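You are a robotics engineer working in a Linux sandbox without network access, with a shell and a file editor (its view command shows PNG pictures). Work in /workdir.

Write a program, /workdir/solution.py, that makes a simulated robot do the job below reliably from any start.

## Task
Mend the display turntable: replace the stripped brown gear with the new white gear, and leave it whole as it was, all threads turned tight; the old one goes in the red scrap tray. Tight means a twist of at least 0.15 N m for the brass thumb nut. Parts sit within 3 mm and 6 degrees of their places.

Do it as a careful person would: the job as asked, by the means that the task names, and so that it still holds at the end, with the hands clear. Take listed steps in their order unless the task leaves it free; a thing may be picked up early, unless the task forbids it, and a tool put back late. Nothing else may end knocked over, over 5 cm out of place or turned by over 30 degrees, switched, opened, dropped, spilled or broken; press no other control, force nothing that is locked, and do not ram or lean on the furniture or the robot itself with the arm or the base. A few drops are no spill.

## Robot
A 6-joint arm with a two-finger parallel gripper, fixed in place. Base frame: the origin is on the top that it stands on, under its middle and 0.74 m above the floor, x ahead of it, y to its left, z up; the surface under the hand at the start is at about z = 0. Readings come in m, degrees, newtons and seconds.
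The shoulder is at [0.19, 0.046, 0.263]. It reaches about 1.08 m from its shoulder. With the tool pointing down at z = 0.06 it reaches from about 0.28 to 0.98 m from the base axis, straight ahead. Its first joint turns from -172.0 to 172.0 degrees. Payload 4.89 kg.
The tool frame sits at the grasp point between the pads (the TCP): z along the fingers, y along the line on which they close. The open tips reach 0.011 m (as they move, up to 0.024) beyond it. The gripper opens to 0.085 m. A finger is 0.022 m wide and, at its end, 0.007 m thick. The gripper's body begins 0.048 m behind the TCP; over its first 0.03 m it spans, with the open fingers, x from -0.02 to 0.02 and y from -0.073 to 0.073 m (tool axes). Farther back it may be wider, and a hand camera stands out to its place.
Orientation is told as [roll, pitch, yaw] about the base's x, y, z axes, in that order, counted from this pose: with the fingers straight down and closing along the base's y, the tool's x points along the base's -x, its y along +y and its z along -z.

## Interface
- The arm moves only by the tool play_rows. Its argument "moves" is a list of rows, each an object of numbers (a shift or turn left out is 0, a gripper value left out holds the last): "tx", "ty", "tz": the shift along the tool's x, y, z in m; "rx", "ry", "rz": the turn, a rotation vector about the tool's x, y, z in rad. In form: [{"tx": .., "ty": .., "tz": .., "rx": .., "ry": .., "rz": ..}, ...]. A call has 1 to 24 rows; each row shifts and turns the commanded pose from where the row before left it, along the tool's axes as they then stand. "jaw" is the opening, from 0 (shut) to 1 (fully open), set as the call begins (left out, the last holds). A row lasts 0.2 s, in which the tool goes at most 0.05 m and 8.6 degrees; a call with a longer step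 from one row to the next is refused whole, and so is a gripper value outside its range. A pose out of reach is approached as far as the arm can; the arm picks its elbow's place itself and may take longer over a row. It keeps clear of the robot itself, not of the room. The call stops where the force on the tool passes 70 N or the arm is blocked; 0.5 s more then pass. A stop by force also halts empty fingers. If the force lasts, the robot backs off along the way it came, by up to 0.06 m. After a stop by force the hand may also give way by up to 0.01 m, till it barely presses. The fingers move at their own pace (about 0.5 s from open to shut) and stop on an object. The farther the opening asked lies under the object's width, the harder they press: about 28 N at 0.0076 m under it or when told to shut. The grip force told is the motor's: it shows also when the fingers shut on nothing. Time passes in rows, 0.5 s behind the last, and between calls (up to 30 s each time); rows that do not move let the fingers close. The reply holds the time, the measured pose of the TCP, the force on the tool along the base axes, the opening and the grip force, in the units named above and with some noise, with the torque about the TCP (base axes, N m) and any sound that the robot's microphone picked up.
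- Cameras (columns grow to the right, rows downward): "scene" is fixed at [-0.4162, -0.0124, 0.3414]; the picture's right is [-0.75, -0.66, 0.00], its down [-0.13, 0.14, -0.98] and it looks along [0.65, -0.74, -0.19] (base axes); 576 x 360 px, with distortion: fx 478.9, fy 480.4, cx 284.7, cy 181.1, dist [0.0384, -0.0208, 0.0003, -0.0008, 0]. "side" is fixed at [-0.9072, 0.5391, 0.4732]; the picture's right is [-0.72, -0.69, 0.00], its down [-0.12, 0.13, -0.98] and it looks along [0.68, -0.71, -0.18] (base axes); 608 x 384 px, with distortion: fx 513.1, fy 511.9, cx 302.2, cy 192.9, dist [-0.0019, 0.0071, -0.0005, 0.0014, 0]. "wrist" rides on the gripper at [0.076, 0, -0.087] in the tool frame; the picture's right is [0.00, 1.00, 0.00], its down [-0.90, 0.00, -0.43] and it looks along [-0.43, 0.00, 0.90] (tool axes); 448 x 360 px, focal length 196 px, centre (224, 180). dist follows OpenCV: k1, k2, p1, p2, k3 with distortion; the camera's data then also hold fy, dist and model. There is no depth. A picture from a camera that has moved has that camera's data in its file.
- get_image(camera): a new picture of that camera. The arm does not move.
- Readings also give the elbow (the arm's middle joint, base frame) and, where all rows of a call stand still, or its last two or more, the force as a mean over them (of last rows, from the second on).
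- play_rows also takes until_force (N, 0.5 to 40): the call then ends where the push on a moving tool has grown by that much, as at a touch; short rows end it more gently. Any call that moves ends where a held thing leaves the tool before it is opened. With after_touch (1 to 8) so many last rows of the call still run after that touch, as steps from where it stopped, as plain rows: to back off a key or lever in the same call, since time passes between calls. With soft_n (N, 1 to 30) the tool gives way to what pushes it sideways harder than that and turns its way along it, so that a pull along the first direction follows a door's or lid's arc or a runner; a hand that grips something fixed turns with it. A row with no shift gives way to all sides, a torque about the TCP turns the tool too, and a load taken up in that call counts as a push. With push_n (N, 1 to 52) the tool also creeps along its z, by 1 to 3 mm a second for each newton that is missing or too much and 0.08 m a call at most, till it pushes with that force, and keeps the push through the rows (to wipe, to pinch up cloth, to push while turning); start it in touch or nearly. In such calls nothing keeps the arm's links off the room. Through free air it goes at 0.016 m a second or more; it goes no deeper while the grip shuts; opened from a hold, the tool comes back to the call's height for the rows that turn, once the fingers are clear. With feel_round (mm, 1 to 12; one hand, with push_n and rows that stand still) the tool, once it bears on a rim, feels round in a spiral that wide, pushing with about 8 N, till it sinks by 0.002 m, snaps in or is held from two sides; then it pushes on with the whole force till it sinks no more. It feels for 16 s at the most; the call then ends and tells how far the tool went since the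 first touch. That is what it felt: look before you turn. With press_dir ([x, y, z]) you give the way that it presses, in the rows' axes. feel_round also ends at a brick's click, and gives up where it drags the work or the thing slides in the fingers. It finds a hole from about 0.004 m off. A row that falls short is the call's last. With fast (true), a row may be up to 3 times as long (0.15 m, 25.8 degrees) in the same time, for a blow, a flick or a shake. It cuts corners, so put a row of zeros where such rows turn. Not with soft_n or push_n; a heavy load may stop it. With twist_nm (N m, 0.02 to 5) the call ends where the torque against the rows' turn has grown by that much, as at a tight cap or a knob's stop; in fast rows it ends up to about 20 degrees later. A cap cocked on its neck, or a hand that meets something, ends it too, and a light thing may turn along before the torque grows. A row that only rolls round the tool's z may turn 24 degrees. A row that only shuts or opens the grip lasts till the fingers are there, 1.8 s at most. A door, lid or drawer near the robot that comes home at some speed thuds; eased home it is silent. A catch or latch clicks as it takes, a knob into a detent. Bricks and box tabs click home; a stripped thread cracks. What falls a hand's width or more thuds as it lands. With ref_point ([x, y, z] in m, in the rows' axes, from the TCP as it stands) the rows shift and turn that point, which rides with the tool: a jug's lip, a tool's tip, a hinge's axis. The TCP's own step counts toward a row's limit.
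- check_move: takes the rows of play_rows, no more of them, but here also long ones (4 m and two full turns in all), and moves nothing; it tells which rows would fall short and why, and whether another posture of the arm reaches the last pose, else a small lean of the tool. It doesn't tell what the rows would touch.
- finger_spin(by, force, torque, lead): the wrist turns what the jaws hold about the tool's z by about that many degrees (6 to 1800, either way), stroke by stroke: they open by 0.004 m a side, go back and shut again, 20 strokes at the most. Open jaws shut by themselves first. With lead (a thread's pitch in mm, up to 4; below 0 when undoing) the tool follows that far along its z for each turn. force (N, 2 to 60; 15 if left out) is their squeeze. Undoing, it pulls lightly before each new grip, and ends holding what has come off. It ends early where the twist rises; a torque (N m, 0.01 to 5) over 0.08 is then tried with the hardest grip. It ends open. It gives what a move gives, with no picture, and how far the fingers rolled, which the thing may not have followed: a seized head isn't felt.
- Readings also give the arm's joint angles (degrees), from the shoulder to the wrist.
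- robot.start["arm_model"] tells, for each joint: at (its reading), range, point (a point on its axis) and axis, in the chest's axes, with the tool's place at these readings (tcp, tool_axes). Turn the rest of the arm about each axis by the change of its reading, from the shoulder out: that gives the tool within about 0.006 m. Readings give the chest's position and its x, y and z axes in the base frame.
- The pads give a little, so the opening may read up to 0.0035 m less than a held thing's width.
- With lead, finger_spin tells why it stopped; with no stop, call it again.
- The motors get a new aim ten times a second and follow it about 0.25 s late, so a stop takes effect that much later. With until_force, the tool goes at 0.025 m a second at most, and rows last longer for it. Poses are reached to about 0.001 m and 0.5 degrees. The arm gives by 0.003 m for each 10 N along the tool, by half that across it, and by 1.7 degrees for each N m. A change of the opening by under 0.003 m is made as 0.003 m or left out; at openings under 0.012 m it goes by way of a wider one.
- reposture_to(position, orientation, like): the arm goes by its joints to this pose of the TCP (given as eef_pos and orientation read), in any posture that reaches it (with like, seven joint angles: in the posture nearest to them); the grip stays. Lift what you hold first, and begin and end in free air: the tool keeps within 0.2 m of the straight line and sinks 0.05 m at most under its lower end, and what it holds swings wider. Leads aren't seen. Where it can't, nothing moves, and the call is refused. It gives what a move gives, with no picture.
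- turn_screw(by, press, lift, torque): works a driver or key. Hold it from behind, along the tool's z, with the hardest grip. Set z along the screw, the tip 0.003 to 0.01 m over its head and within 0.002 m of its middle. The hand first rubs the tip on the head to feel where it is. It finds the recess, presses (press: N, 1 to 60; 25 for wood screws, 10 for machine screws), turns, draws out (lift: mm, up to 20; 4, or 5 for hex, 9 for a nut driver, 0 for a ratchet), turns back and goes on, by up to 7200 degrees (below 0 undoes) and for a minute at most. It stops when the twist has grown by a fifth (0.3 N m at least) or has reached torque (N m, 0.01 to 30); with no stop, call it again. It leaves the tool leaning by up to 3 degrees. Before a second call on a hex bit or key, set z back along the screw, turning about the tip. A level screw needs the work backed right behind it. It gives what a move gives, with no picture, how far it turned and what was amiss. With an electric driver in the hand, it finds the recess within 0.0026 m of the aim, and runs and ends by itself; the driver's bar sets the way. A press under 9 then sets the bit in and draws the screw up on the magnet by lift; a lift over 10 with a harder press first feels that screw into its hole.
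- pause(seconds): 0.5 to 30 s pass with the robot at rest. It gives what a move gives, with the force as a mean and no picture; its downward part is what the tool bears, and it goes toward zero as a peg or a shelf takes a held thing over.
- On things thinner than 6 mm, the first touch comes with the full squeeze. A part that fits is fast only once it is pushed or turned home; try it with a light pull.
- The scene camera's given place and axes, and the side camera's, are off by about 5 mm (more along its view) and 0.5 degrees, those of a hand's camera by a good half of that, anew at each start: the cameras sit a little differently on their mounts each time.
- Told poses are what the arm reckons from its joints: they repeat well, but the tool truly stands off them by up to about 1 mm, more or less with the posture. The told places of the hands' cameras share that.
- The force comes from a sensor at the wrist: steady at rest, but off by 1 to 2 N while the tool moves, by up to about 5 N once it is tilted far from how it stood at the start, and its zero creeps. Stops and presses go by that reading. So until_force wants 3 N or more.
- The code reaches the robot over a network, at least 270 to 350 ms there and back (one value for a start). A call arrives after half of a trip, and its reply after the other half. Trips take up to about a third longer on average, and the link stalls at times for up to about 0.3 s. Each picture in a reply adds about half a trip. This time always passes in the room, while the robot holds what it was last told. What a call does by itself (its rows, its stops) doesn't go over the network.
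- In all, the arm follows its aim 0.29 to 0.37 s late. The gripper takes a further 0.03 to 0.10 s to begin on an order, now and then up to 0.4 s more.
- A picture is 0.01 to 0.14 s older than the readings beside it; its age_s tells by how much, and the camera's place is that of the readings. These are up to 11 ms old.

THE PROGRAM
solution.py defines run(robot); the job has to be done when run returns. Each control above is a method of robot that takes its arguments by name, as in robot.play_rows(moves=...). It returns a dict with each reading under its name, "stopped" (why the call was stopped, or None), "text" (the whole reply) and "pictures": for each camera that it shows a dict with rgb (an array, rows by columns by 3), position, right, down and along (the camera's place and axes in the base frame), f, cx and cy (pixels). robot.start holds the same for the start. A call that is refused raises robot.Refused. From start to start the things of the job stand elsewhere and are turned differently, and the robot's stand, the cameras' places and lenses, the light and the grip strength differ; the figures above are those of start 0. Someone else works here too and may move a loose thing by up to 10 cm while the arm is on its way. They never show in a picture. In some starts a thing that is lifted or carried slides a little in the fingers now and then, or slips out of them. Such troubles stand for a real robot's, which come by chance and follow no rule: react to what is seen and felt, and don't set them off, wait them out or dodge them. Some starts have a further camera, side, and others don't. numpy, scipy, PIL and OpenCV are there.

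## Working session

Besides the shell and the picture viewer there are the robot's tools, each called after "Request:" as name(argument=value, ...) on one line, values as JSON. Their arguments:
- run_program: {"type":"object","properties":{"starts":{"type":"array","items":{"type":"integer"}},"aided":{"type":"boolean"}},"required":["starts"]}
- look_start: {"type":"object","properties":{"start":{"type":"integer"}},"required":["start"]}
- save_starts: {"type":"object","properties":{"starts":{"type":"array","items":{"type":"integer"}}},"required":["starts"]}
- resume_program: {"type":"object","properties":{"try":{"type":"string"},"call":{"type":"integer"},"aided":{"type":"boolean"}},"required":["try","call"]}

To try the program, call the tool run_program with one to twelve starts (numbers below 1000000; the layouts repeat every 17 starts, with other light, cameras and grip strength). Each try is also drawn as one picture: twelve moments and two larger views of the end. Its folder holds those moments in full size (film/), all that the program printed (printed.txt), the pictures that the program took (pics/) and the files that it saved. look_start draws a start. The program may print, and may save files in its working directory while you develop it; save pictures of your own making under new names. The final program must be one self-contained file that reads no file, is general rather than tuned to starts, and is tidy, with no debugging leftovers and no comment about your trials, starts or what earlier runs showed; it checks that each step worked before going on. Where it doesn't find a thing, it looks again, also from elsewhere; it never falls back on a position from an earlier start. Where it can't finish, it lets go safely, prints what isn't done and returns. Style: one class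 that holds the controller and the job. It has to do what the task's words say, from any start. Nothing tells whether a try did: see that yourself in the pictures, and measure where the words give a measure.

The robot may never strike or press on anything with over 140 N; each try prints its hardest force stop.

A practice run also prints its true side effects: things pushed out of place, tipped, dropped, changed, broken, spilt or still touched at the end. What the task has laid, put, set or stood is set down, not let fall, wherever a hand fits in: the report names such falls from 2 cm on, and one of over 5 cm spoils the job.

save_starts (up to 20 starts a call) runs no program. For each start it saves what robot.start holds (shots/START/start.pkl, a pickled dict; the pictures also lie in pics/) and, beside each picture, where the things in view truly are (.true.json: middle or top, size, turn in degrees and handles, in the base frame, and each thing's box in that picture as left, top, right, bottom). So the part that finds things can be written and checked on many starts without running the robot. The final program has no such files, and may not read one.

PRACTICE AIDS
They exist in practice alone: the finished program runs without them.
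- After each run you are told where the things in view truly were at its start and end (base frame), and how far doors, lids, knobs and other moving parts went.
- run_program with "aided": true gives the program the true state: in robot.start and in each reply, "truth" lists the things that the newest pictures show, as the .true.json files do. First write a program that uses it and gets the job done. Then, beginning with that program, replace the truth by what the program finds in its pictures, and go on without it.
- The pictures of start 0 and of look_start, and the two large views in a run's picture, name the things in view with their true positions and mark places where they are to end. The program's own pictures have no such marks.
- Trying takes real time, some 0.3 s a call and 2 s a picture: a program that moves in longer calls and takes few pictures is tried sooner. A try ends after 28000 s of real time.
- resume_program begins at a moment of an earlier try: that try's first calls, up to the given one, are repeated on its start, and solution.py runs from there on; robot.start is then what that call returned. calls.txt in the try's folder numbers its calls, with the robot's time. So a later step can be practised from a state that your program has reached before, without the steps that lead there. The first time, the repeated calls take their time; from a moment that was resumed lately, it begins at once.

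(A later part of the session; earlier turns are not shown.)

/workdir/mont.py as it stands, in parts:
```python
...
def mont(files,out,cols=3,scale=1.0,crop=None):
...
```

Request:
run_program(starts=[6], aided=true)

```text
start 6: the program ran to its end; ended at 24 s after 71 calls; force stops 0; side effects: none; picture: runs/014_start6/film.png
truly, at the start (base frame, m): turntable base middle [0.245, -0.534, 0.054], turned -117.0 degrees; large blue gear middle [0.252, -0.519, 0.053], turned -117.0 degrees; new white gear middle [0.296, -0.178, 0.014], turned -167.0 degrees; red gear bridge middle [0.245, -0.534, 0.061], turned -117.0 degrees; turntable platter middle [0.252, -0.519, 0.087], turned -117.0 degrees; brass thumb nut middle [0.279, -0.468, 0.066], turned -117.0 degrees; brass thumb nut middle [0.211, -0.599, 0.066], turned -117.0 degrees; white spindle cap middle [0.252, -0.519, 0.106], turned -117.0 degrees; stripped brown gear middle [0.23, -0.565, 0.039], turned -117.0 degrees; red scrap tray top [0.293, -0.746, 0.004], turned -89.0 degrees
truly, at the end (base frame, m): turntable base middle [0.245, -0.534, 0.054], turned -117.0 degrees; large blue gear middle [0.252, -0.519, 0.053], turned -117.0 degrees; new white gear middle [0.296, -0.178, 0.014], turned -167.0 degrees; red gear bridge middle [0.245, -0.534, 0.061], turned -117.0 degrees; turntable platter middle [0.252, -0.519, 0.087], turned -117.0 degrees; brass thumb nut middle [0.279, -0.468, 0.066], turned -117.0 degrees; brass thumb nut middle [0.211, -0.599, 0.066], turned -117.0 degrees; white spindle cap middle [0.252, -0.519, 0.106], turned -117.0 degrees; red scrap tray top [0.293, -0.746, 0.004], turned -89.0 degrees; red scrap tray middle [0.293, -0.746, 0.011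], turned -89.0 degrees; turntable leaflet middle [0.533, -0.53, 0.133], turned -81.0 degrees; blue spares tray middle [0.304, -0.217, 0.006], turned -109.0 degrees
}, {'name': 'turntable platter', 'centre': [0.252, -0.519, 0.087], 'size': [0.129, 0.129, 0.018], 'yaw': -117.0, 'tilt': 0, 'foot_top_z': [0.078, 0.096]}, {'name': 'brass thumb nut', 'centre': [0.279, -0.468, 0.066], 'size': [0.025, 0.025, 0.014], 'yaw': -117.0, 'tilt': 0, 'foot_top_z': [0.059, 0.073]}, {'name': 'brass thumb nut', 'centre': [0.211, -0.599, 0.066], 'size': [0.025, 0.025, 0.014], 'yaw': -117.0, 'tilt': 0, 'foot_top_z': [0.059, 0.073]}, {'name': 'white spindle cap', 'centre': [0.252, -0.519, 0.106], 'size': [0.02, 0.02, 0.017], 'yaw': -117.0, 'tilt': 0, 'foot_top_z': [0.097, 0.114]}, {'name': 'stripped brown gear', 'centre': [0.23, -0.565, 0.039], 'size': [0.039, 0.036, 0.021], 'yaw': -117.0, 'tilt': 0, 'foot_top_z': [0.029, 0.05]}, {'name': 'red scrap tray', 'top': [0.293, -0.746, 0.004], 'size': [0.12, 0.12], 'yaw': -89.0}, {'name': 'red scrap tray', 'centre': [0.293, -0.746, 0.011], 'size': [0.13, 0.13, 0.022], 'yaw': -89.0, 'tilt': 0, 'foot_top_z': [0.0, 0.022]}, {'name': 'turntable leaflet', 'centre': [0.533, -0.53, 0.133], 'size': [0.42, 0.193, 0.265], 'yaw': -81.0, 'tilt': 0, 'foot_top_z': [0.0, 0.265]}, {'name': 'blue spares tray', 'centre': [0.304, -0.217, 0.006], 'size': [0.12, 0.12, 0.011], 'yaw': -109.0, 'tilt': 0, 'foot_top_z': [0.0, 0.011]}], 'pictures': {}}
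-80 -0.25 ['0.196b', '0.142b', '0.086b', '0.105b', '0.095b', '0.068b', 'ok', 'ok']
-80 -0.35 ['0.132b', '0.096b', '0.064b', '0.018b', 'ok', 'ok', 'ok', 'ok']
-80 -0.45 ['0.047b', '0.006b', '0.053b', 'ok', 'ok', 'ok', 'ok', 'ok']
-80 -0.55 ['0.011b', '0.175b', 'ok', 'ok', 'ok', 'ok', 'ok', 'ok']
-80 -0.65 ['0.025b', 'ok', 'ok', 'ok', 'ok', 'ok', 'ok', 'ok']
-80 -0.75 ['ok', 'ok', 'ok', 'ok', 'ok', 'ok', 'ok', 'ok']
-80 -0.85 ['ok', 'ok', 'ok', 'ok', 'ok', 'ok', 'ok', 'ok']
-80 -0.95 ['0.07?', '0.066?', '0.062?', '0.061?', '0.06?', '0.064?', '0.076?', '0.099?']
-200 would fall short: row 2 (row 2: the arm would meet the robot's body; short by 0.052 m and 0.0 degrees; another posture of the arm reaches the last pose)
-140 would fall short: row 2 (row 2: the arm would meet the robot's body; short by 0.052 m and 0.0 degrees; another posture of the arm reaches the last pose)
0 would fall short: row 2 (row 2: the arm would meet the robot's body; short by 0.052 m and 0.0 degrees; another posture of the arm reaches the last pose)
60 would fall short: row 2 (row 2: the arm would meet the robot's body; short by 0.052 m and 0.0 degrees; another posture of the arm reaches the last pose)
```

```bash
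cd /workdir; ls; cat lib.py; cat body.py; ls runs shots
```

```text
ana.py
body.py
lib.py
mont.py
pics
runs
shots
solution.py
start0
tmp
import numpy as np, cv2, json
from scipy.spatial.transform import Rotation as Rot
R0=np.diag([-1.,1.,-1.])
def ori2R(o): return Rot.from_euler('xyz',o,degrees=True).as_matrix()@R0
def Rz(d): return Rot.from_euler('z',d,degrees=True).as_matrix()
def tool(yaw,pitch=0,roll=0): return ori2R([roll,pitch,yaw])
class A:
    def __init__(s,robot):
        s.r=robot; s.last=robot.start; s.n=0
        s.p=np.array(s.last['eef_pos']); s.R=ori2R(s.last['orientation']); s.m=s.p.copy(); s.MR=s.R.copy()
    def take(s,rep,quiet=False,k=1.0):
        s.last=rep; s.m=np.array(rep['eef_pos']); s.MR=ori2R(rep['orientation'])
        if rep['stopped']: k=1.0
        s.p=s.p+k*(s.m-s.p); s.R=s.R@Rot.from_rotvec(k*Rot.from_matrix(s.R.T@s.MR).as_rotvec()).as_matrix()
        if not quiet:
            print(rep['t'],*rep['eef_pos'],'|',*rep['orientation'],'F',*rep['wrist_force'],'Mz',rep['moment'][2],'op',rep['opening'],(rep['stopped'] or '')[:70])
            extra=[l for l in rep['text'].split('\n') if l.split(':')[0] not in('t','eef_pos','orientation','wrist_force','moment','opening','grasp_force','joint angles','elbow','chest position','chest axes','truth') and not l.startswith(('joints allow','stopped','mean force'))]
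            if extra: print('      ',extra)
        return rep
    def rows(s,p,R,step=0.04,ang=8,n=None):
        dp=np.array(p)-s.p; rv=Rot.from_matrix(s.R.T@R).as_rotvec()
        n=n or max(1,int(np.ceil(max(np.linalg.norm(dp)/step,np.degrees(np.linalg.norm(rv))/ang))))
        out=[];Rc=s.R
        for i in range(n):
            t=Rc.T@dp/n; out.append(dict(tx=t[0],ty=t[1],tz=t[2],rx=rv[0]/n,ry=rv[1]/n,rz=rv[2]/n))
            Rc=Rc@Rot.from_rotvec(rv/n).as_matrix()
        return [{k:float(v) for k,v in r.items()} for r in out]
    def go(s,p,R=None,step=0.04,ang=8,**kw):
        R=s.R if R is None else R
        rows=s.rows(p,R,step,ang)
        quiet=kw.pop('quiet',not any(k in kw for k in ('until_force','push_n','twist_nm','soft_n'))); k=kw.pop('k',0.3); pre=kw.pop('pre',0)
        rows=[{}]*pre+rows
        for i in range(0,len(rows),24): rep=s.r.play_rows(moves=rows[i:i+24],**kw)
        d=np.array(p,float)-s.p; s.p=np.array(p,float); s.R=R
        if rep['stopped'] and 'until_force' in kw:
            d/=np.linalg.norm(d); s.p=s.p+d*((np.array(rep['eef_pos'])-s.p)@d); rep=dict(rep,stopped=None); k=0
        return s.take(rep,quiet,1.0 if 'push_n' in kw or 'soft_n' in kw else k)
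    def jaw(s,w,n=1): return s.take(s.r.play_rows(moves=[{}]*n,jaw=float(np.clip(w/0.085,0,1))),True,k=0)
    def pic(s,cam='wrist'):
        rep=s.r.get_image(camera=cam); return rep
    def thing(s,name,rep=None):
        return [t for t in (rep or s.r.start)['truth'] if t['name']==name]
    def fine(s,p,R=None,tol=0.0002,n=3,**kw):
        R=s.R if R is None else R
        s.go(p,R,**kw)
        for i in range(n):
            e=np.linalg.norm(np.array(p)-s.p); ea=np.degrees(Rot.from_matrix(s.R.T@R).magnitude())
            if e<tol and ea<0.2: break
            s.go(p,R)
    def show(s,names):
        r=s.pic()
        for t in r['truth']:
            if any(n in t['name'] for n in names): print('      T',t['name'],t.get('centre'),t.get('yaw'),t.get('tilt'),t.get('foot_top_z'))
def run(robot):
    a=A(robot)
    a.go([0.25,-0.55,0.25],tool(-80))
    first=True; import re
    def chk(p,yaw):
        R=tool(yaw); rv=Rot.from_matrix(a.R.T@R).as_rotvec(); t=a.R.T@(np.array([p[0],p[1],0.25])-a.p)
        rows=[dict(tx=t[0],ty=t[1],tz=t[2],rx=rv[0],ry=rv[1],rz=rv[2]),dict(tz=0.23)]
        return robot.check_move(moves=[{k:float(v) for k,v in r.items()} for r in rows])
    r=chk([0.2,-0.6],-80); print(r)
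    r=chk([0.0,-0.5],-80); print(r)
    for yaw in (-80,):
      for y in (-0.25,-0.35,-0.45,-0.55,-0.65,-0.75,-0.85,-0.95):
        out=[]
        for x in (-0.05,0.0,0.04,0.08,0.12,0.16,0.25,0.35):
            t=chk([x,y],yaw)['text']; m=re.search(r'short by ([\d.]+) m',t)
            out.append((m.group(1)+('b' if 'body' in t else '?')) if m else 'ok')
        print(yaw,y,out)
    for yaw in (-200,-140,0,60):
        t=chk([0.04,-0.48],yaw)['text']; print(yaw,t[:200])
runs:
002_start0
003_start1
004_start4
005_start4
006_start4
007_start4
008_start4
009_start4
010_start4
011_start4
012_start4
013_start0
013_start2
013_start3
013_start5
013_start6
013_start7
014_start6

shots:
0
1
10
11
12
13
14
15
16
2
3
4
5
6
7
8
9
```

```bash
cd /workdir; cat mont.py; ls runs/013_start0 runs/013_start0/pics | head -100; python3 -c "
import json
L=json.load(open('runs/013_start0/log.json'))
for i,e in enumerate(L): print(i+1,e['tag'],e['p'],e['o'],e['w'])
print(json.dumps(L[1]['truth'],indent=0)[:3000]); print(L[1]['cam'])
"
```

```text
import sys
from PIL import Image, ImageDraw
def mont(files,out,cols=3,scale=1.0,crop=None):
    ims=[Image.open(f).convert('RGB') for f in files]
    if crop: ims=[i.crop(crop) for i in ims]
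    ims=[i.resize((int(i.width*scale),int(i.height*scale)),Image.LANCZOS) for i in ims]
    w=max(i.width for i in ims);h=max(i.height for i in ims)
    W=Image.new('RGB',(cols*w,((len(ims)+cols-1)//cols)*h))
    for k,i in enumerate(ims):
        ImageDraw.Draw(i).text((2,2),files[k].split('/')[-1],fill=(0,255,0))
        W.paste(i,((k%cols)*w,(k//cols)*h))
    W.save(out)
if __name__=='__main__':
    mont(sys.argv[4:],sys.argv[1],int(sys.argv[2]),float(sys.argv[3]))
runs/013_start0:
calls.txt
film
film.png
log.json
pics
printed.txt
solution.py

runs/013_start0/pics:
000_scene.json
000_scene.png
000_side.json
000_side.png
000_wrist.json
000_wrist.png
003_wrist.json
003_wrist.png
006_wrist.json
006_wrist.png
008_wrist.json
008_wrist.png
011_wrist.json
011_wrist.png
013_wrist.json
013_wrist.png
016_wrist.json
016_wrist.png
017_wrist.json
017_wrist.png
021_wrist.json
021_wrist.png
023_wrist.json
023_wrist.png
025_wrist.json
025_wrist.png
029_wrist.json
029_wrist.png
031_wrist.json
031_wrist.png
034_wrist.json
034_wrist.png
039_wrist.json
039_wrist.png
043_wrist.json
043_wrist.png
046_wrist.json
046_wrist.png
049_wrist.json
049_wrist.png
051_wrist.json
051_wrist.png
055_wrist.json
055_wrist.png
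057_wrist.json
057_wrist.png
060_wrist.json
060_wrist.png
062_wrist.json
062_wrist.png
065_wrist.json
065_wrist.png
067_wrist.json
067_wrist.png
070_wrist.json
070_wrist.png
073_wrist.json
073_wrist.png
076_wrist.json
076_wrist.png
078_wrist.json
078_wrist.png
082_wrist.json
082_wrist.png
084_wrist.json
084_wrist.png
086_wrist.json
086_wrist.png
090_wrist.json
090_wrist.png
092_wrist.json
092_wrist.png
096_wrist.json
096_wrist.png
098_wrist.json
098_wrist.png
100_wrist.json
100_wrist.png
104_wrist.json
104_wrist.png
106_wrist.json
106_wrist.png
108_wrist.json
108_wrist.png
111_wrist.json
111_wrist.png
114_wrist.json
114_wrist.png
116_wrist.json
116_wrist.png
1 survey [0.1601, -0.61, 0.3602] [0.1, -0.2, -90.2] 0.0
2 survey [0.1603, -0.6102, 0.3605] [0.2, -0.1, -15.1] 0.0
3 cal [0.1611, -0.6099, 0.2495] [0.1, 0.2, -120.9] 0.0851
4 cal [0.1865, -0.6255, 0.1454] [0.2, 0.2, -31.0] 0.0851
5 cal [0.1451, -0.6357, 0.1448] [0.1, 0.2, -121.0] 0.0851
6 cal [0.1354, -0.5941, 0.1452] [0.2, 0.2, 149.0] 0.0851
7 find white spindle cap [0.1354, -0.5941, 0.1452] [0.2, 0.2, 149.0] 0.0851
8 hover white spindle cap [0.1693, -0.5959, 0.1624] [-0.3, -0.3, -121.3] 0.0403
9 pre white spindle cap [0.1703, -0.5963, 0.1223] [-0.3, -0.2, -121.3] 0.0403
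10 grip white spindle cap [0.17, -0.5959, 0.1226] [-0.2, -0.3, -121.3] 0.0194
11 up white spindle cap [0.1698, -0.5957, 0.1602] [-0.3, -0.3, -121.3] 0.0194
12 over white spindle cap [0.0133, -0.5443, 0.1598] [-0.3, -0.3, -121.3] 0.0194
13 low white spindle cap [0.0138, -0.5445, 0.1597] [-0.3, -0.3, -121.3] 0.0194
14 left white spindle cap [0.0138, -0.5442, 0.1585] [-0.3, -0.3, -121.3] 0.0403
15 find turntable platter [0.1681, -0.6119, 0.2304] [-0.3, 0.2, -120.8] 0.0403
16 hover turntable platter [0.1729, -0.5972, 0.1845] [0.3, 0.2, -120.8] 0.0524
17 pre turntable platter [0.172, -0.5964, 0.1346] [0.3, 0.2, -120.8] 0.0524
18 grip turntable platter [0.172, -0.5963, 0.1344] [0.3, 0.2, -120.8] 0.0
19 up turntable platter [0.1704, -0.5962, 0.1717] [0.3, 0.1, -120.8] 0.0
20 over turntable platter [-0.0232, -0.6799, 0.1692] [0.3, 0.2, -120.8] 0.0
21 lost [-0.0232, -0.6799, 0.169] [0.3, 0.2, -120.8] 0.0851
22 cal2 [0.192, -0.6276, 0.1455] [0.0, 0.1, -30.9] 0.0851
23 cal2 [0.1433, -0.6398, 0.1439] [0.0, 0.0, -120.8] 0.0851
24 cal2 [0.1311, -0.592, 0.1437] [0.3, 0.0, 149.0] 0.0851
25 find new white gear [0.2849, -0.4201, 0.203] [0.1, 0.0, -75.2] 0.0851
26 hover new white gear [0.2853, -0.4203, 0.0802] [0.1, 0.1, -75.3] 0.0353
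27 pre new white gear [0.2852, -0.4201, 0.0395] [0.1, 0.1, -75.3] 0.0353
28 grip new white gear [0.2851, -0.4199, 0.0396] [0.1, 0.1, -75.3] 0.016
29 up new white gear [0.2851, -0.4198, 0.1608] [0.1, 0.1, -75.3] 0.016
30 over new white gear [0.011, -0.4711, 0.1607] [0.1, 0.1, -75.3] 0.016
31 low new white gear [0.0109, -0.4711, 0.1121] [0.1, 0.0, -75.3] 0.016
32 left new white gear [0.011, -0.4712, 0.1113] [0.1, 0.1, -75.3] 0.035
33 find new white gear [0.0115, -0.4702, 0.211] [0.1, 0.1, -75.3] 0.035
34 hover new white gear [0.036, -0.4789, 0.1046] [0.2, 0.1, -75.3] 0.035
35 pre new white gear [0.036, -0.4791, 0.0861] [0.2, 0.1, -75.3] 0.035
36 grip new white gear [0.0359, -0.4792, 0.0863] [0.1, 0.1, -75.3] 0.0
37 up new white gear [0.0361, -0.4791, 0.1854] [0.1, 0.0, -75.3] 0.0
38 over new white gear [0.285, -0.419, 0.1765] [-0.1, 0.1, -75.3] 0.0
39 lost [0.2848, -0.419, 0.1763] [0.1, 0.1, -75.2] 0.0851
40 find white spindle cap [0.0058, -0.5385, 0.1723] [0.0, 0.1, -119.9] 0.0851
41 hover white spindle cap [0.0063, -0.54, 0.1722] [-0.2, 0.2, -120.0] 0.0399
42 pre white spindle cap [0.0063, -0.54, 0.1722] [-0.2, 0.2, -120.0] 0.0399
43 grip white spindle cap [0.0063, -0.5399, 0.1721] [-0.2, 0.2, -120.0] 0.0
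44 up white spindle cap [0.0066, -0.5539, 0.2386] [-0.2, 0.0, -119.9] 0.0
45 over white spindle cap [-0.0303, -0.524, 0.2186] [0.0, 0.0, -120.0] 0.0
46 lost [-0.03, -0.5241, 0.2185] [-0.1, 0.0, -120.0] 0.0851
47 find turntable platter [-0.0288, -0.539, 0.2164] [-0.2, 0.1, -119.9] 0.0851
48 hover turntable platter [0.1677, -0.5255, 0.1776] [0.0, -0.3, -120.5] 0.0521
49 pre turntable platter [0.1682, -0.5461, 0.1294] [0.0, -0.3, -120.5] 0.0521
50 grip turntable platter [0.168, -0.5461, 0.1296] [0.0, -0.4, -120.5] 0.0
51 up turntable platter [0.1693, -0.5717, 0.1701] [0.0, -0.4, -120.5] 0.0
52 over turntable platter [-0.024, -0.674, 0.1657] [0.0, -0.4, -120.5] 0.0
53 lost [-0.0243, -0.6737, 0.1665] [0.0, -0.4, -120.5] 0.0851
54 end [-0.0243, -0.6737, 0.1665] [0.0, -0.4, -120.5] 0.0851
[
{
"name": "turntable base",
"centre": [
0.161,
-0.61,
0.054
],
"size": [
0.194,
0.132,
0.107
],
"yaw": -121.0,
"tilt": 0,
"foot_top_z": [
0.0,
0.107
]
},
{
"name": "large blue gear",
"centre": [
0.17,
-0.596,
0.053
],
"size": [
0.067,
0.067,
0.049
],
"yaw": -121.0,
"tilt": 0,
"foot_top_z": [
0.029,
0.078
]
},
{
"name": "new white gear",
"centre": [
0.285,
-0.42,
0.014
],
"size": [
0.039,
0.039,
0.021
],
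"yaw": -150.0,
"tilt": 0,
"foot_top_z": [
0.004,
0.025
]
},
{
"name": "red gear bridge",
"centre": [
0.161,
-0.61,
0.061
],
"size": [
0.176,
0.038,
0.02
],
"yaw": -121.0,
"tilt": 0,
"foot_top_z": [
0.051,
0.071
]
},
{
"name": "turntable platter",
"centre": [
0.17,
-0.596,
0.087
],
"size": [
0.129,
0.129,
0.018
],
"yaw": -121.0,
"tilt": 0,
"foot_top_z": [
0.078,
0.096
]
},
{
"name": "brass thumb nut",
"centre": [
0.2,
-0.546,
0.066
],
"size": [
0.025,
0.025,
0.014
],
"yaw": -121.0,
"tilt": 0,
"foot_top_z": [
0.059,
0.073
]
},
{
"name": "brass thumb nut",
"centre": [
0.123,
-0.673,
0.066
],
"size": [
0.025,
0.025,
0.014
],
"yaw": -121.0,
"tilt": 0,
"foot_top_z": [
0.059,
0.073
]
},
{
"name": "white spindle cap",
"centre": [
0.17,
-0.596,
0.106
],
"size": [
0.02,
0.02,
0.017
],
"yaw": -121.0,
"tilt": 0,
"foot_top_z": [
0.097,
0.114
]
},
{
"name": "stripped brown gear",
"centre": [
0.145,
-0.64,
0.039
],
"size": [
0.039,
0.036,
0.021
],
"yaw": -121.0,
"tilt": 0,
"foot_top_z": [
0.029,
0.05
]
},
{
"name": "red scrap tray",
"top": [
0.311,
-0.934,
0.004
],
"size": [
0.12,
0.12
],
"yaw": -76.0
},
{
"name": "blue spares tray",
"centre": [
0.31,
-0.39,
0.006
],
"size": [
0.12,
0.12,
0.011
],
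"yaw": -66.0,
"tilt": 0,
"foot_top_z": [
0.0,
0.011
]
}
]
{'position': [0.0856, -0.5904, 0.4474], 'right': [0.2627, 0.9649, 0.001], 'down': [0.8703, -0.2374, 0.4314], 'along': [0.4165, -0.1125, -0.9021], 'f': 195.6, 'cx': 224.0, 'cy': 180.0, 'age_s': 0.031}
```

View /workdir/start0/pics/000_scene.png

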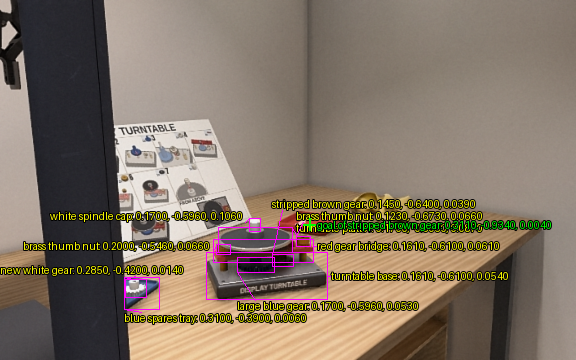

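```bash
cd /workdir; python3 -c "
import json,glob
from mont import mont
fs=sorted(glob.glob('runs/013_start5/pics/*_wrist.png'))[1:]
L=json.load(open('runs/013_start5/log.json'))
for i,e in enumerate(L): print(i,fs[i][-13:-10],e['tag'],e['p'],e['o'][2],e['w'])
mont(fs[:12],'tmp/m.png',4,1.0)
"
```

```text
0 003 survey [0.2821, -0.4674, 0.36] -73.9 0.0
1 006 survey [0.2825, -0.4683, 0.3595] 1.0 0.0
2 009 cal [0.2821, -0.4683, 0.25] -146.1 0.0848
3 011 cal [0.2989, -0.4927, 0.1441] -55.8 0.0848
4 014 cal [0.2579, -0.4851, 0.1443] -146.0 0.0848
5 016 cal [0.2649, -0.4426, 0.144] 124.1 0.0848
6 017 find white spindle cap [0.2649, -0.4426, 0.144] 124.1 0.0848
7 021 hover white spindle cap [0.2949, -0.4588, 0.1618] -145.9 0.0403
8 023 pre white spindle cap [0.2952, -0.4591, 0.1216] -145.9 0.0403
9 026 grip white spindle cap [0.2951, -0.4589, 0.1221] -145.9 0.0191
10 029 up white spindle cap [0.295, -0.4589, 0.1594] -145.9 0.0191
11 032 over white spindle cap [0.122, -0.3976, 0.1595] -145.9 0.0191
12 034 low white spindle cap [0.122, -0.398, 0.0462] -145.9 0.0191
13 038 left white spindle cap [0.122, -0.3976, 0.0248] -145.9 0.0403
14 042 find turntable platter [0.2824, -0.4684, 0.1598] -145.8 0.0403
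15 045 hover turntable platter [0.2949, -0.4591, 0.1502] -146.3 0.0521
16 047 pre turntable platter [0.295, -0.459, 0.1094] -146.4 0.0521
17 050 grip turntable platter [0.295, -0.4591, 0.1098] -146.3 0.0307
18 054 up turntable platter [0.295, -0.459, 0.1596] -146.4 0.0307
19 056 over turntable platter [0.0957, -0.5385, 0.1605] -146.4 0.0307
20 059 low turntable platter [0.0973, -0.5384, 0.0525] -146.3 0.0307
21 063 left turntable platter [0.0975, -0.5384, 0.0319] -146.3 0.0525
22 067 cal2 [0.3016, -0.4964, 0.1395] -56.0 0.0851
23 069 cal2 [0.2528, -0.488, 0.1398] -145.8 0.0851
24 072 cal2 [0.2627, -0.4388, 0.1395] 123.8 0.0851
25 075 find new white gear [0.3157, -0.1905, 0.1996] -58.9 0.0851
26 078 hover new white gear [0.3157, -0.1903, 0.0785] -59.0 0.0353
27 081 pre new white gear [0.3158, -0.1909, 0.0389] -59.0 0.0353
28 083 grip new white gear [0.3158, -0.1909, 0.0391] -59.0 0.0149
29 087 up new white gear [0.316, -0.1911, 0.1604] -59.0 0.0149
30 089 over new white gear [0.1324, -0.3289, 0.1599] -59.0 0.0149
31 091 low new white gear [0.1334, -0.3281, 0.054] -59.0 0.0149
32 095 left new white gear [0.1325, -0.3281, 0.0348] -59.0 0.0347
33 097 find new white gear [0.1322, -0.3275, 0.1504] -59.0 0.0347
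34 101 hover new white gear [0.1335, -0.3278, 0.0749] -59.0 0.0347
35 103 pre new white gear [0.1335, -0.3281, 0.0349] -59.0 0.0347
36 105 grip new white gear [0.1335, -0.3281, 0.035] -59.0 0.0149
37 109 up new white gear [0.1329, -0.328, 0.1603] -59.0 0.0149
38 111 over new white gear [0.3154, -0.1901, 0.1591] -59.0 0.0149
39 113 low new white gear [0.3156, -0.1905, 0.0589] -59.0 0.0149
40 117 left new white gear [0.3157, -0.1905, 0.0458] -59.0 0.0347
41 120 find white spindle cap [0.1228, -0.3984, 0.1606] -145.9 0.0347
42 124 hover white spindle cap [0.1228, -0.3984, 0.0652] -145.7 0.0399
43 126 pre white spindle cap [0.1228, -0.3982, 0.0258] -145.7 0.0399
44 128 grip white spindle cap [0.1228, -0.3981, 0.026] -145.7 0.0191
45 132 up white spindle cap [0.1226, -0.3981, 0.16] -145.7 0.0191
46 134 over white spindle cap [0.0822, -0.3979, 0.1598] -145.7 0.0191
47 136 low white spindle cap [0.0819, -0.3981, 0.0461] -145.7 0.0191
48 140 left white spindle cap [0.0822, -0.3984, 0.026] -145.7 0.0403
49 143 find turntable platter [0.0971, -0.5385, 0.1597] -145.8 0.0403
50 146 hover turntable platter [0.098, -0.5381, 0.0717] -146.3 0.0525
51 149 pre turntable platter [0.098, -0.5379, 0.0316] -146.3 0.0525
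52 151 grip turntable platter [0.098, -0.5379, 0.032] -146.2 0.0307
53 154 up turntable platter [0.0977, -0.538, 0.1606] -146.3 0.0307
54 157 over turntable platter [0.0976, -0.5473, 0.1596] -146.3 0.0307
55 159 low turntable platter [0.0965, -0.5486, 0.0522] -146.3 0.0307
56 162 left turntable platter [0.0967, -0.5486, 0.0318] -146.2 0.0525
57 164 end [0.0975, -0.5471, 0.1507] -146.2 0.0525
```

View /workdir/tmp/m.png

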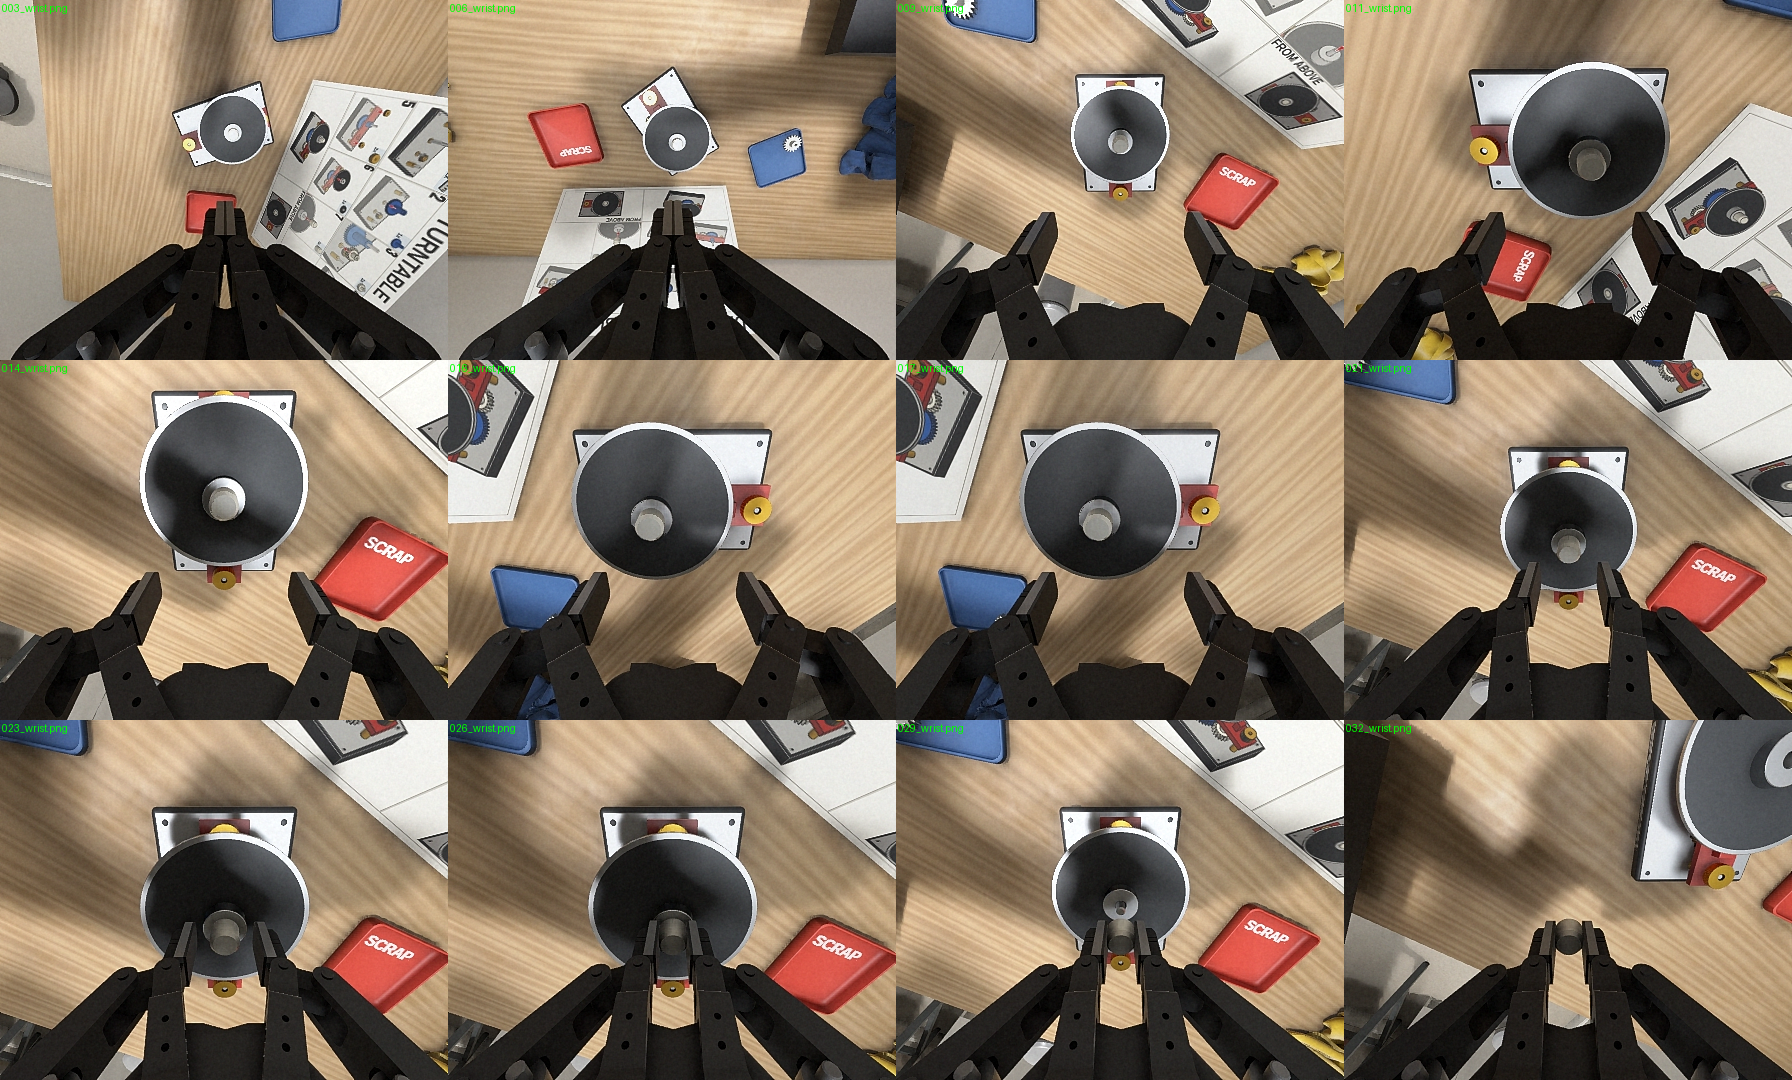

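```bash
cd /workdir; python3 -c "
import json,glob
from mont import mont
fs=sorted(glob.glob('runs/013_start5/pics/*_wrist.png'))[1:]
mont([fs[i] for i in (14,15,17,18,22,23,24,25,26,28,29,41)],'tmp/m.png',4,1.0)
for r in ('009','010','011','012'):
    print(r,[f[-13:-10] for f in sorted(glob.glob('runs/%s_start4/pics/*_wrist.png'%r))])
"
```

```text
009 ['244', '246', '253', '255', '257', '259', '261', '263', '265', '267', '269', '274', '276', '278', '280', '282', '284', '287', '289', '291', '293', '296', '298', '302', '304', '306', '308', '310', '312']
010 ['307', '309', '311', '313', '315', '317', '319', '321', '323', '325', '328', '332', '335', '337', '339', '343', '346', '349']
011 ['352', '355', '357', '359', '364', '367', '369', '461', '464', '466', '470', '473', '475', '523']
012 ['553', '555', '561', '573', '576', '578', '583', '592', '594', '596', '598', '601']
```

View /workdir/tmp/m.png

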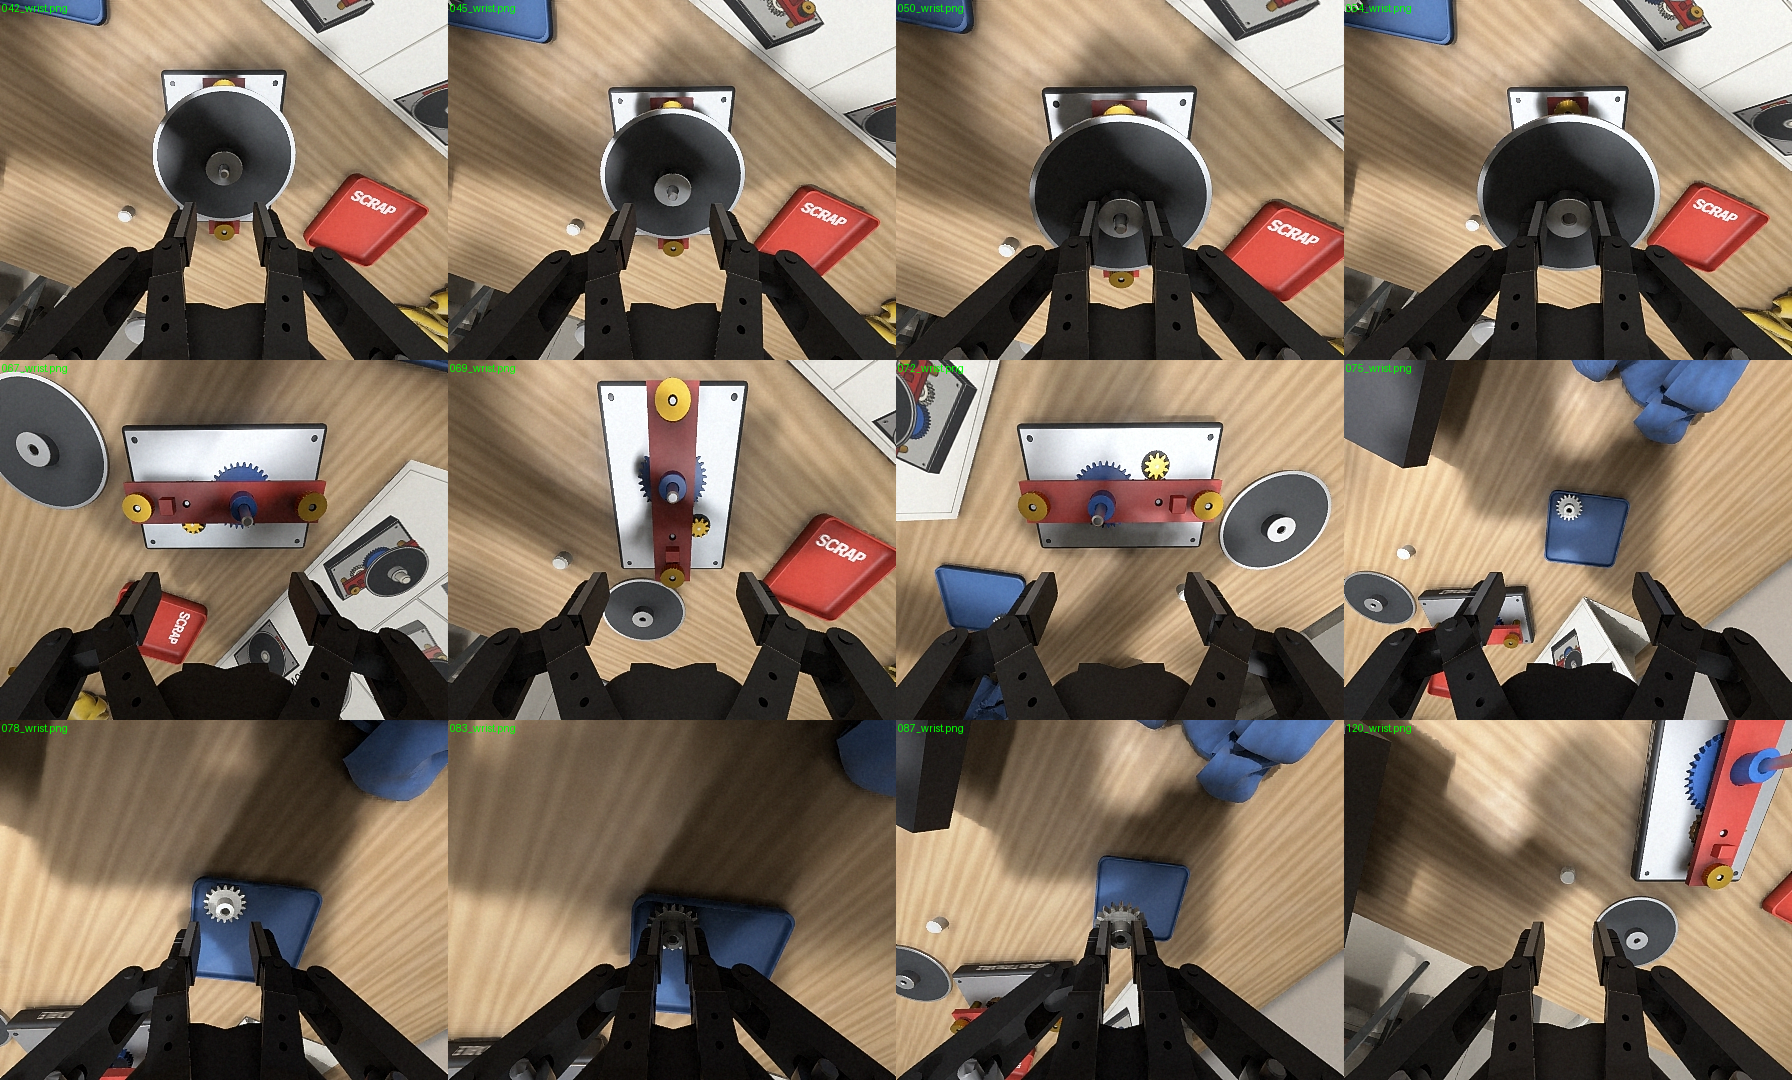

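```bash
cd /workdir; python3 -c "
import json,glob
from mont import mont
fs=sorted(glob.glob('runs/009_start4/pics/*_wrist.png'))
mont([fs[i] for i in (0,1,3,5,7,11,13,15,17,19,21,23)],'tmp/m.png',4,1.0)
"; cat runs/009_start4/solution.py | sed -n '50,200p'
```

```text
        for t in r['truth']:
            if any(n in t['name'] for n in names): print('      T',t['name'],t.get('centre'),t.get('yaw'),t.get('tilt'),t.get('foot_top_z'))
def run(robot):
    a=A(robot)
    c=np.array([0.658,0.208,0]); Y=-1.5
    W=lambda x,y,z: c+Rz(Y)@[x,y,z]
    z=0.0925
    for i in range(10):
        a.go(W(0.074,0,z),tool(Y-30),jaw=0.034/0.085,pre=3,quiet=True)
        z+=0.001/6
        r=a.go(W(0.074,0,z),tool(Y+30),k=0,jaw=0,pre=3)
        r=a.go(W(0.074,0,z+0.008),step=0.002,until_force=5)
        if a.m[2]>z+0.005: break
    a.show(['nut','base'])
    a.go(a.p+[0,0,0.06]); a.show(['nut'])
    a.go(W(0.0,-0.11,0.15),tool(Y+60),ang=20/3)
    a.go(W(0.0,-0.11,0.04),tool(Y+60))
    a.go(W(0.0,-0.11,0.015),step=0.002,until_force=4)
    a.jaw(0.06); a.go(W(0.0,-0.11,0.15)); a.show(['nut'])
    a.go(W(0.01,0,0.13),tool(Y+90)); a.pic()
    a.go(W(0.01,0,0.13),tool(Y)); a.pic()
    a.go(W(0.01,0,0.075),step=0.02); a.pic()
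    a.jaw(0); a.pic()
    a.go(W(0.01,0,0.105),step=0.003,until_force=6); a.show(['bridge','gear'])
    a.go(W(0.01,0,0.145),step=0.003,until_force=6); a.show(['bridge','gear'])
    a.go(W(0.01,0,0.16)); a.show(['bridge','gear'])
    a.go(W(-0.14,-0.22,0.16),tool(Y)); a.pic()
    a.go(W(-0.14,-0.22,0.04),tool(Y))
    a.go(W(-0.14,-0.22,0.015),step=0.002,until_force=4)
    a.jaw(0.06); a.pic(); a.go(W(-0.14,-0.22,0.15)); a.show(['bridge','gear'])
    for yw in (-90,0,90,150):
        a.go(W(0.02,0,0.135)+Rz(Y+yw)@[0.04,0,0],tool(Y+yw)); a.pic()
    a.go(W(0.035,0,0.135),tool(Y),jaw=0.035/0.085)
    a.go(W(0.035,0,0.09),step=0.02); a.pic()
    a.go(W(0.035,0,0.0635),step=0.003,until_force=4); a.show(['gear'])
    a.jaw(0); a.show(['gear'])
    a.go(W(0.035,0,0.095),step=0.003,until_force=6); a.show(['gear'])
    a.go(W(0.035,0,0.15)); a.show(['gear'])
    a.go([0.868,0.306,0.15],tool(Y)); a.pic()
    a.go([0.868,0.306,0.05],tool(Y))
    a.go([0.868,0.306,0.02],step=0.002,until_force=4)
    a.jaw(0.04); a.pic(); a.go([0.868,0.306,0.15]); a.show(['gear'])
    for yw in (0,90,150,-90):
        a.go(W(0.03,0,0.135)+Rz(Y+yw)@[0.05,0,0],tool(Y+yw)); a.pic()
```

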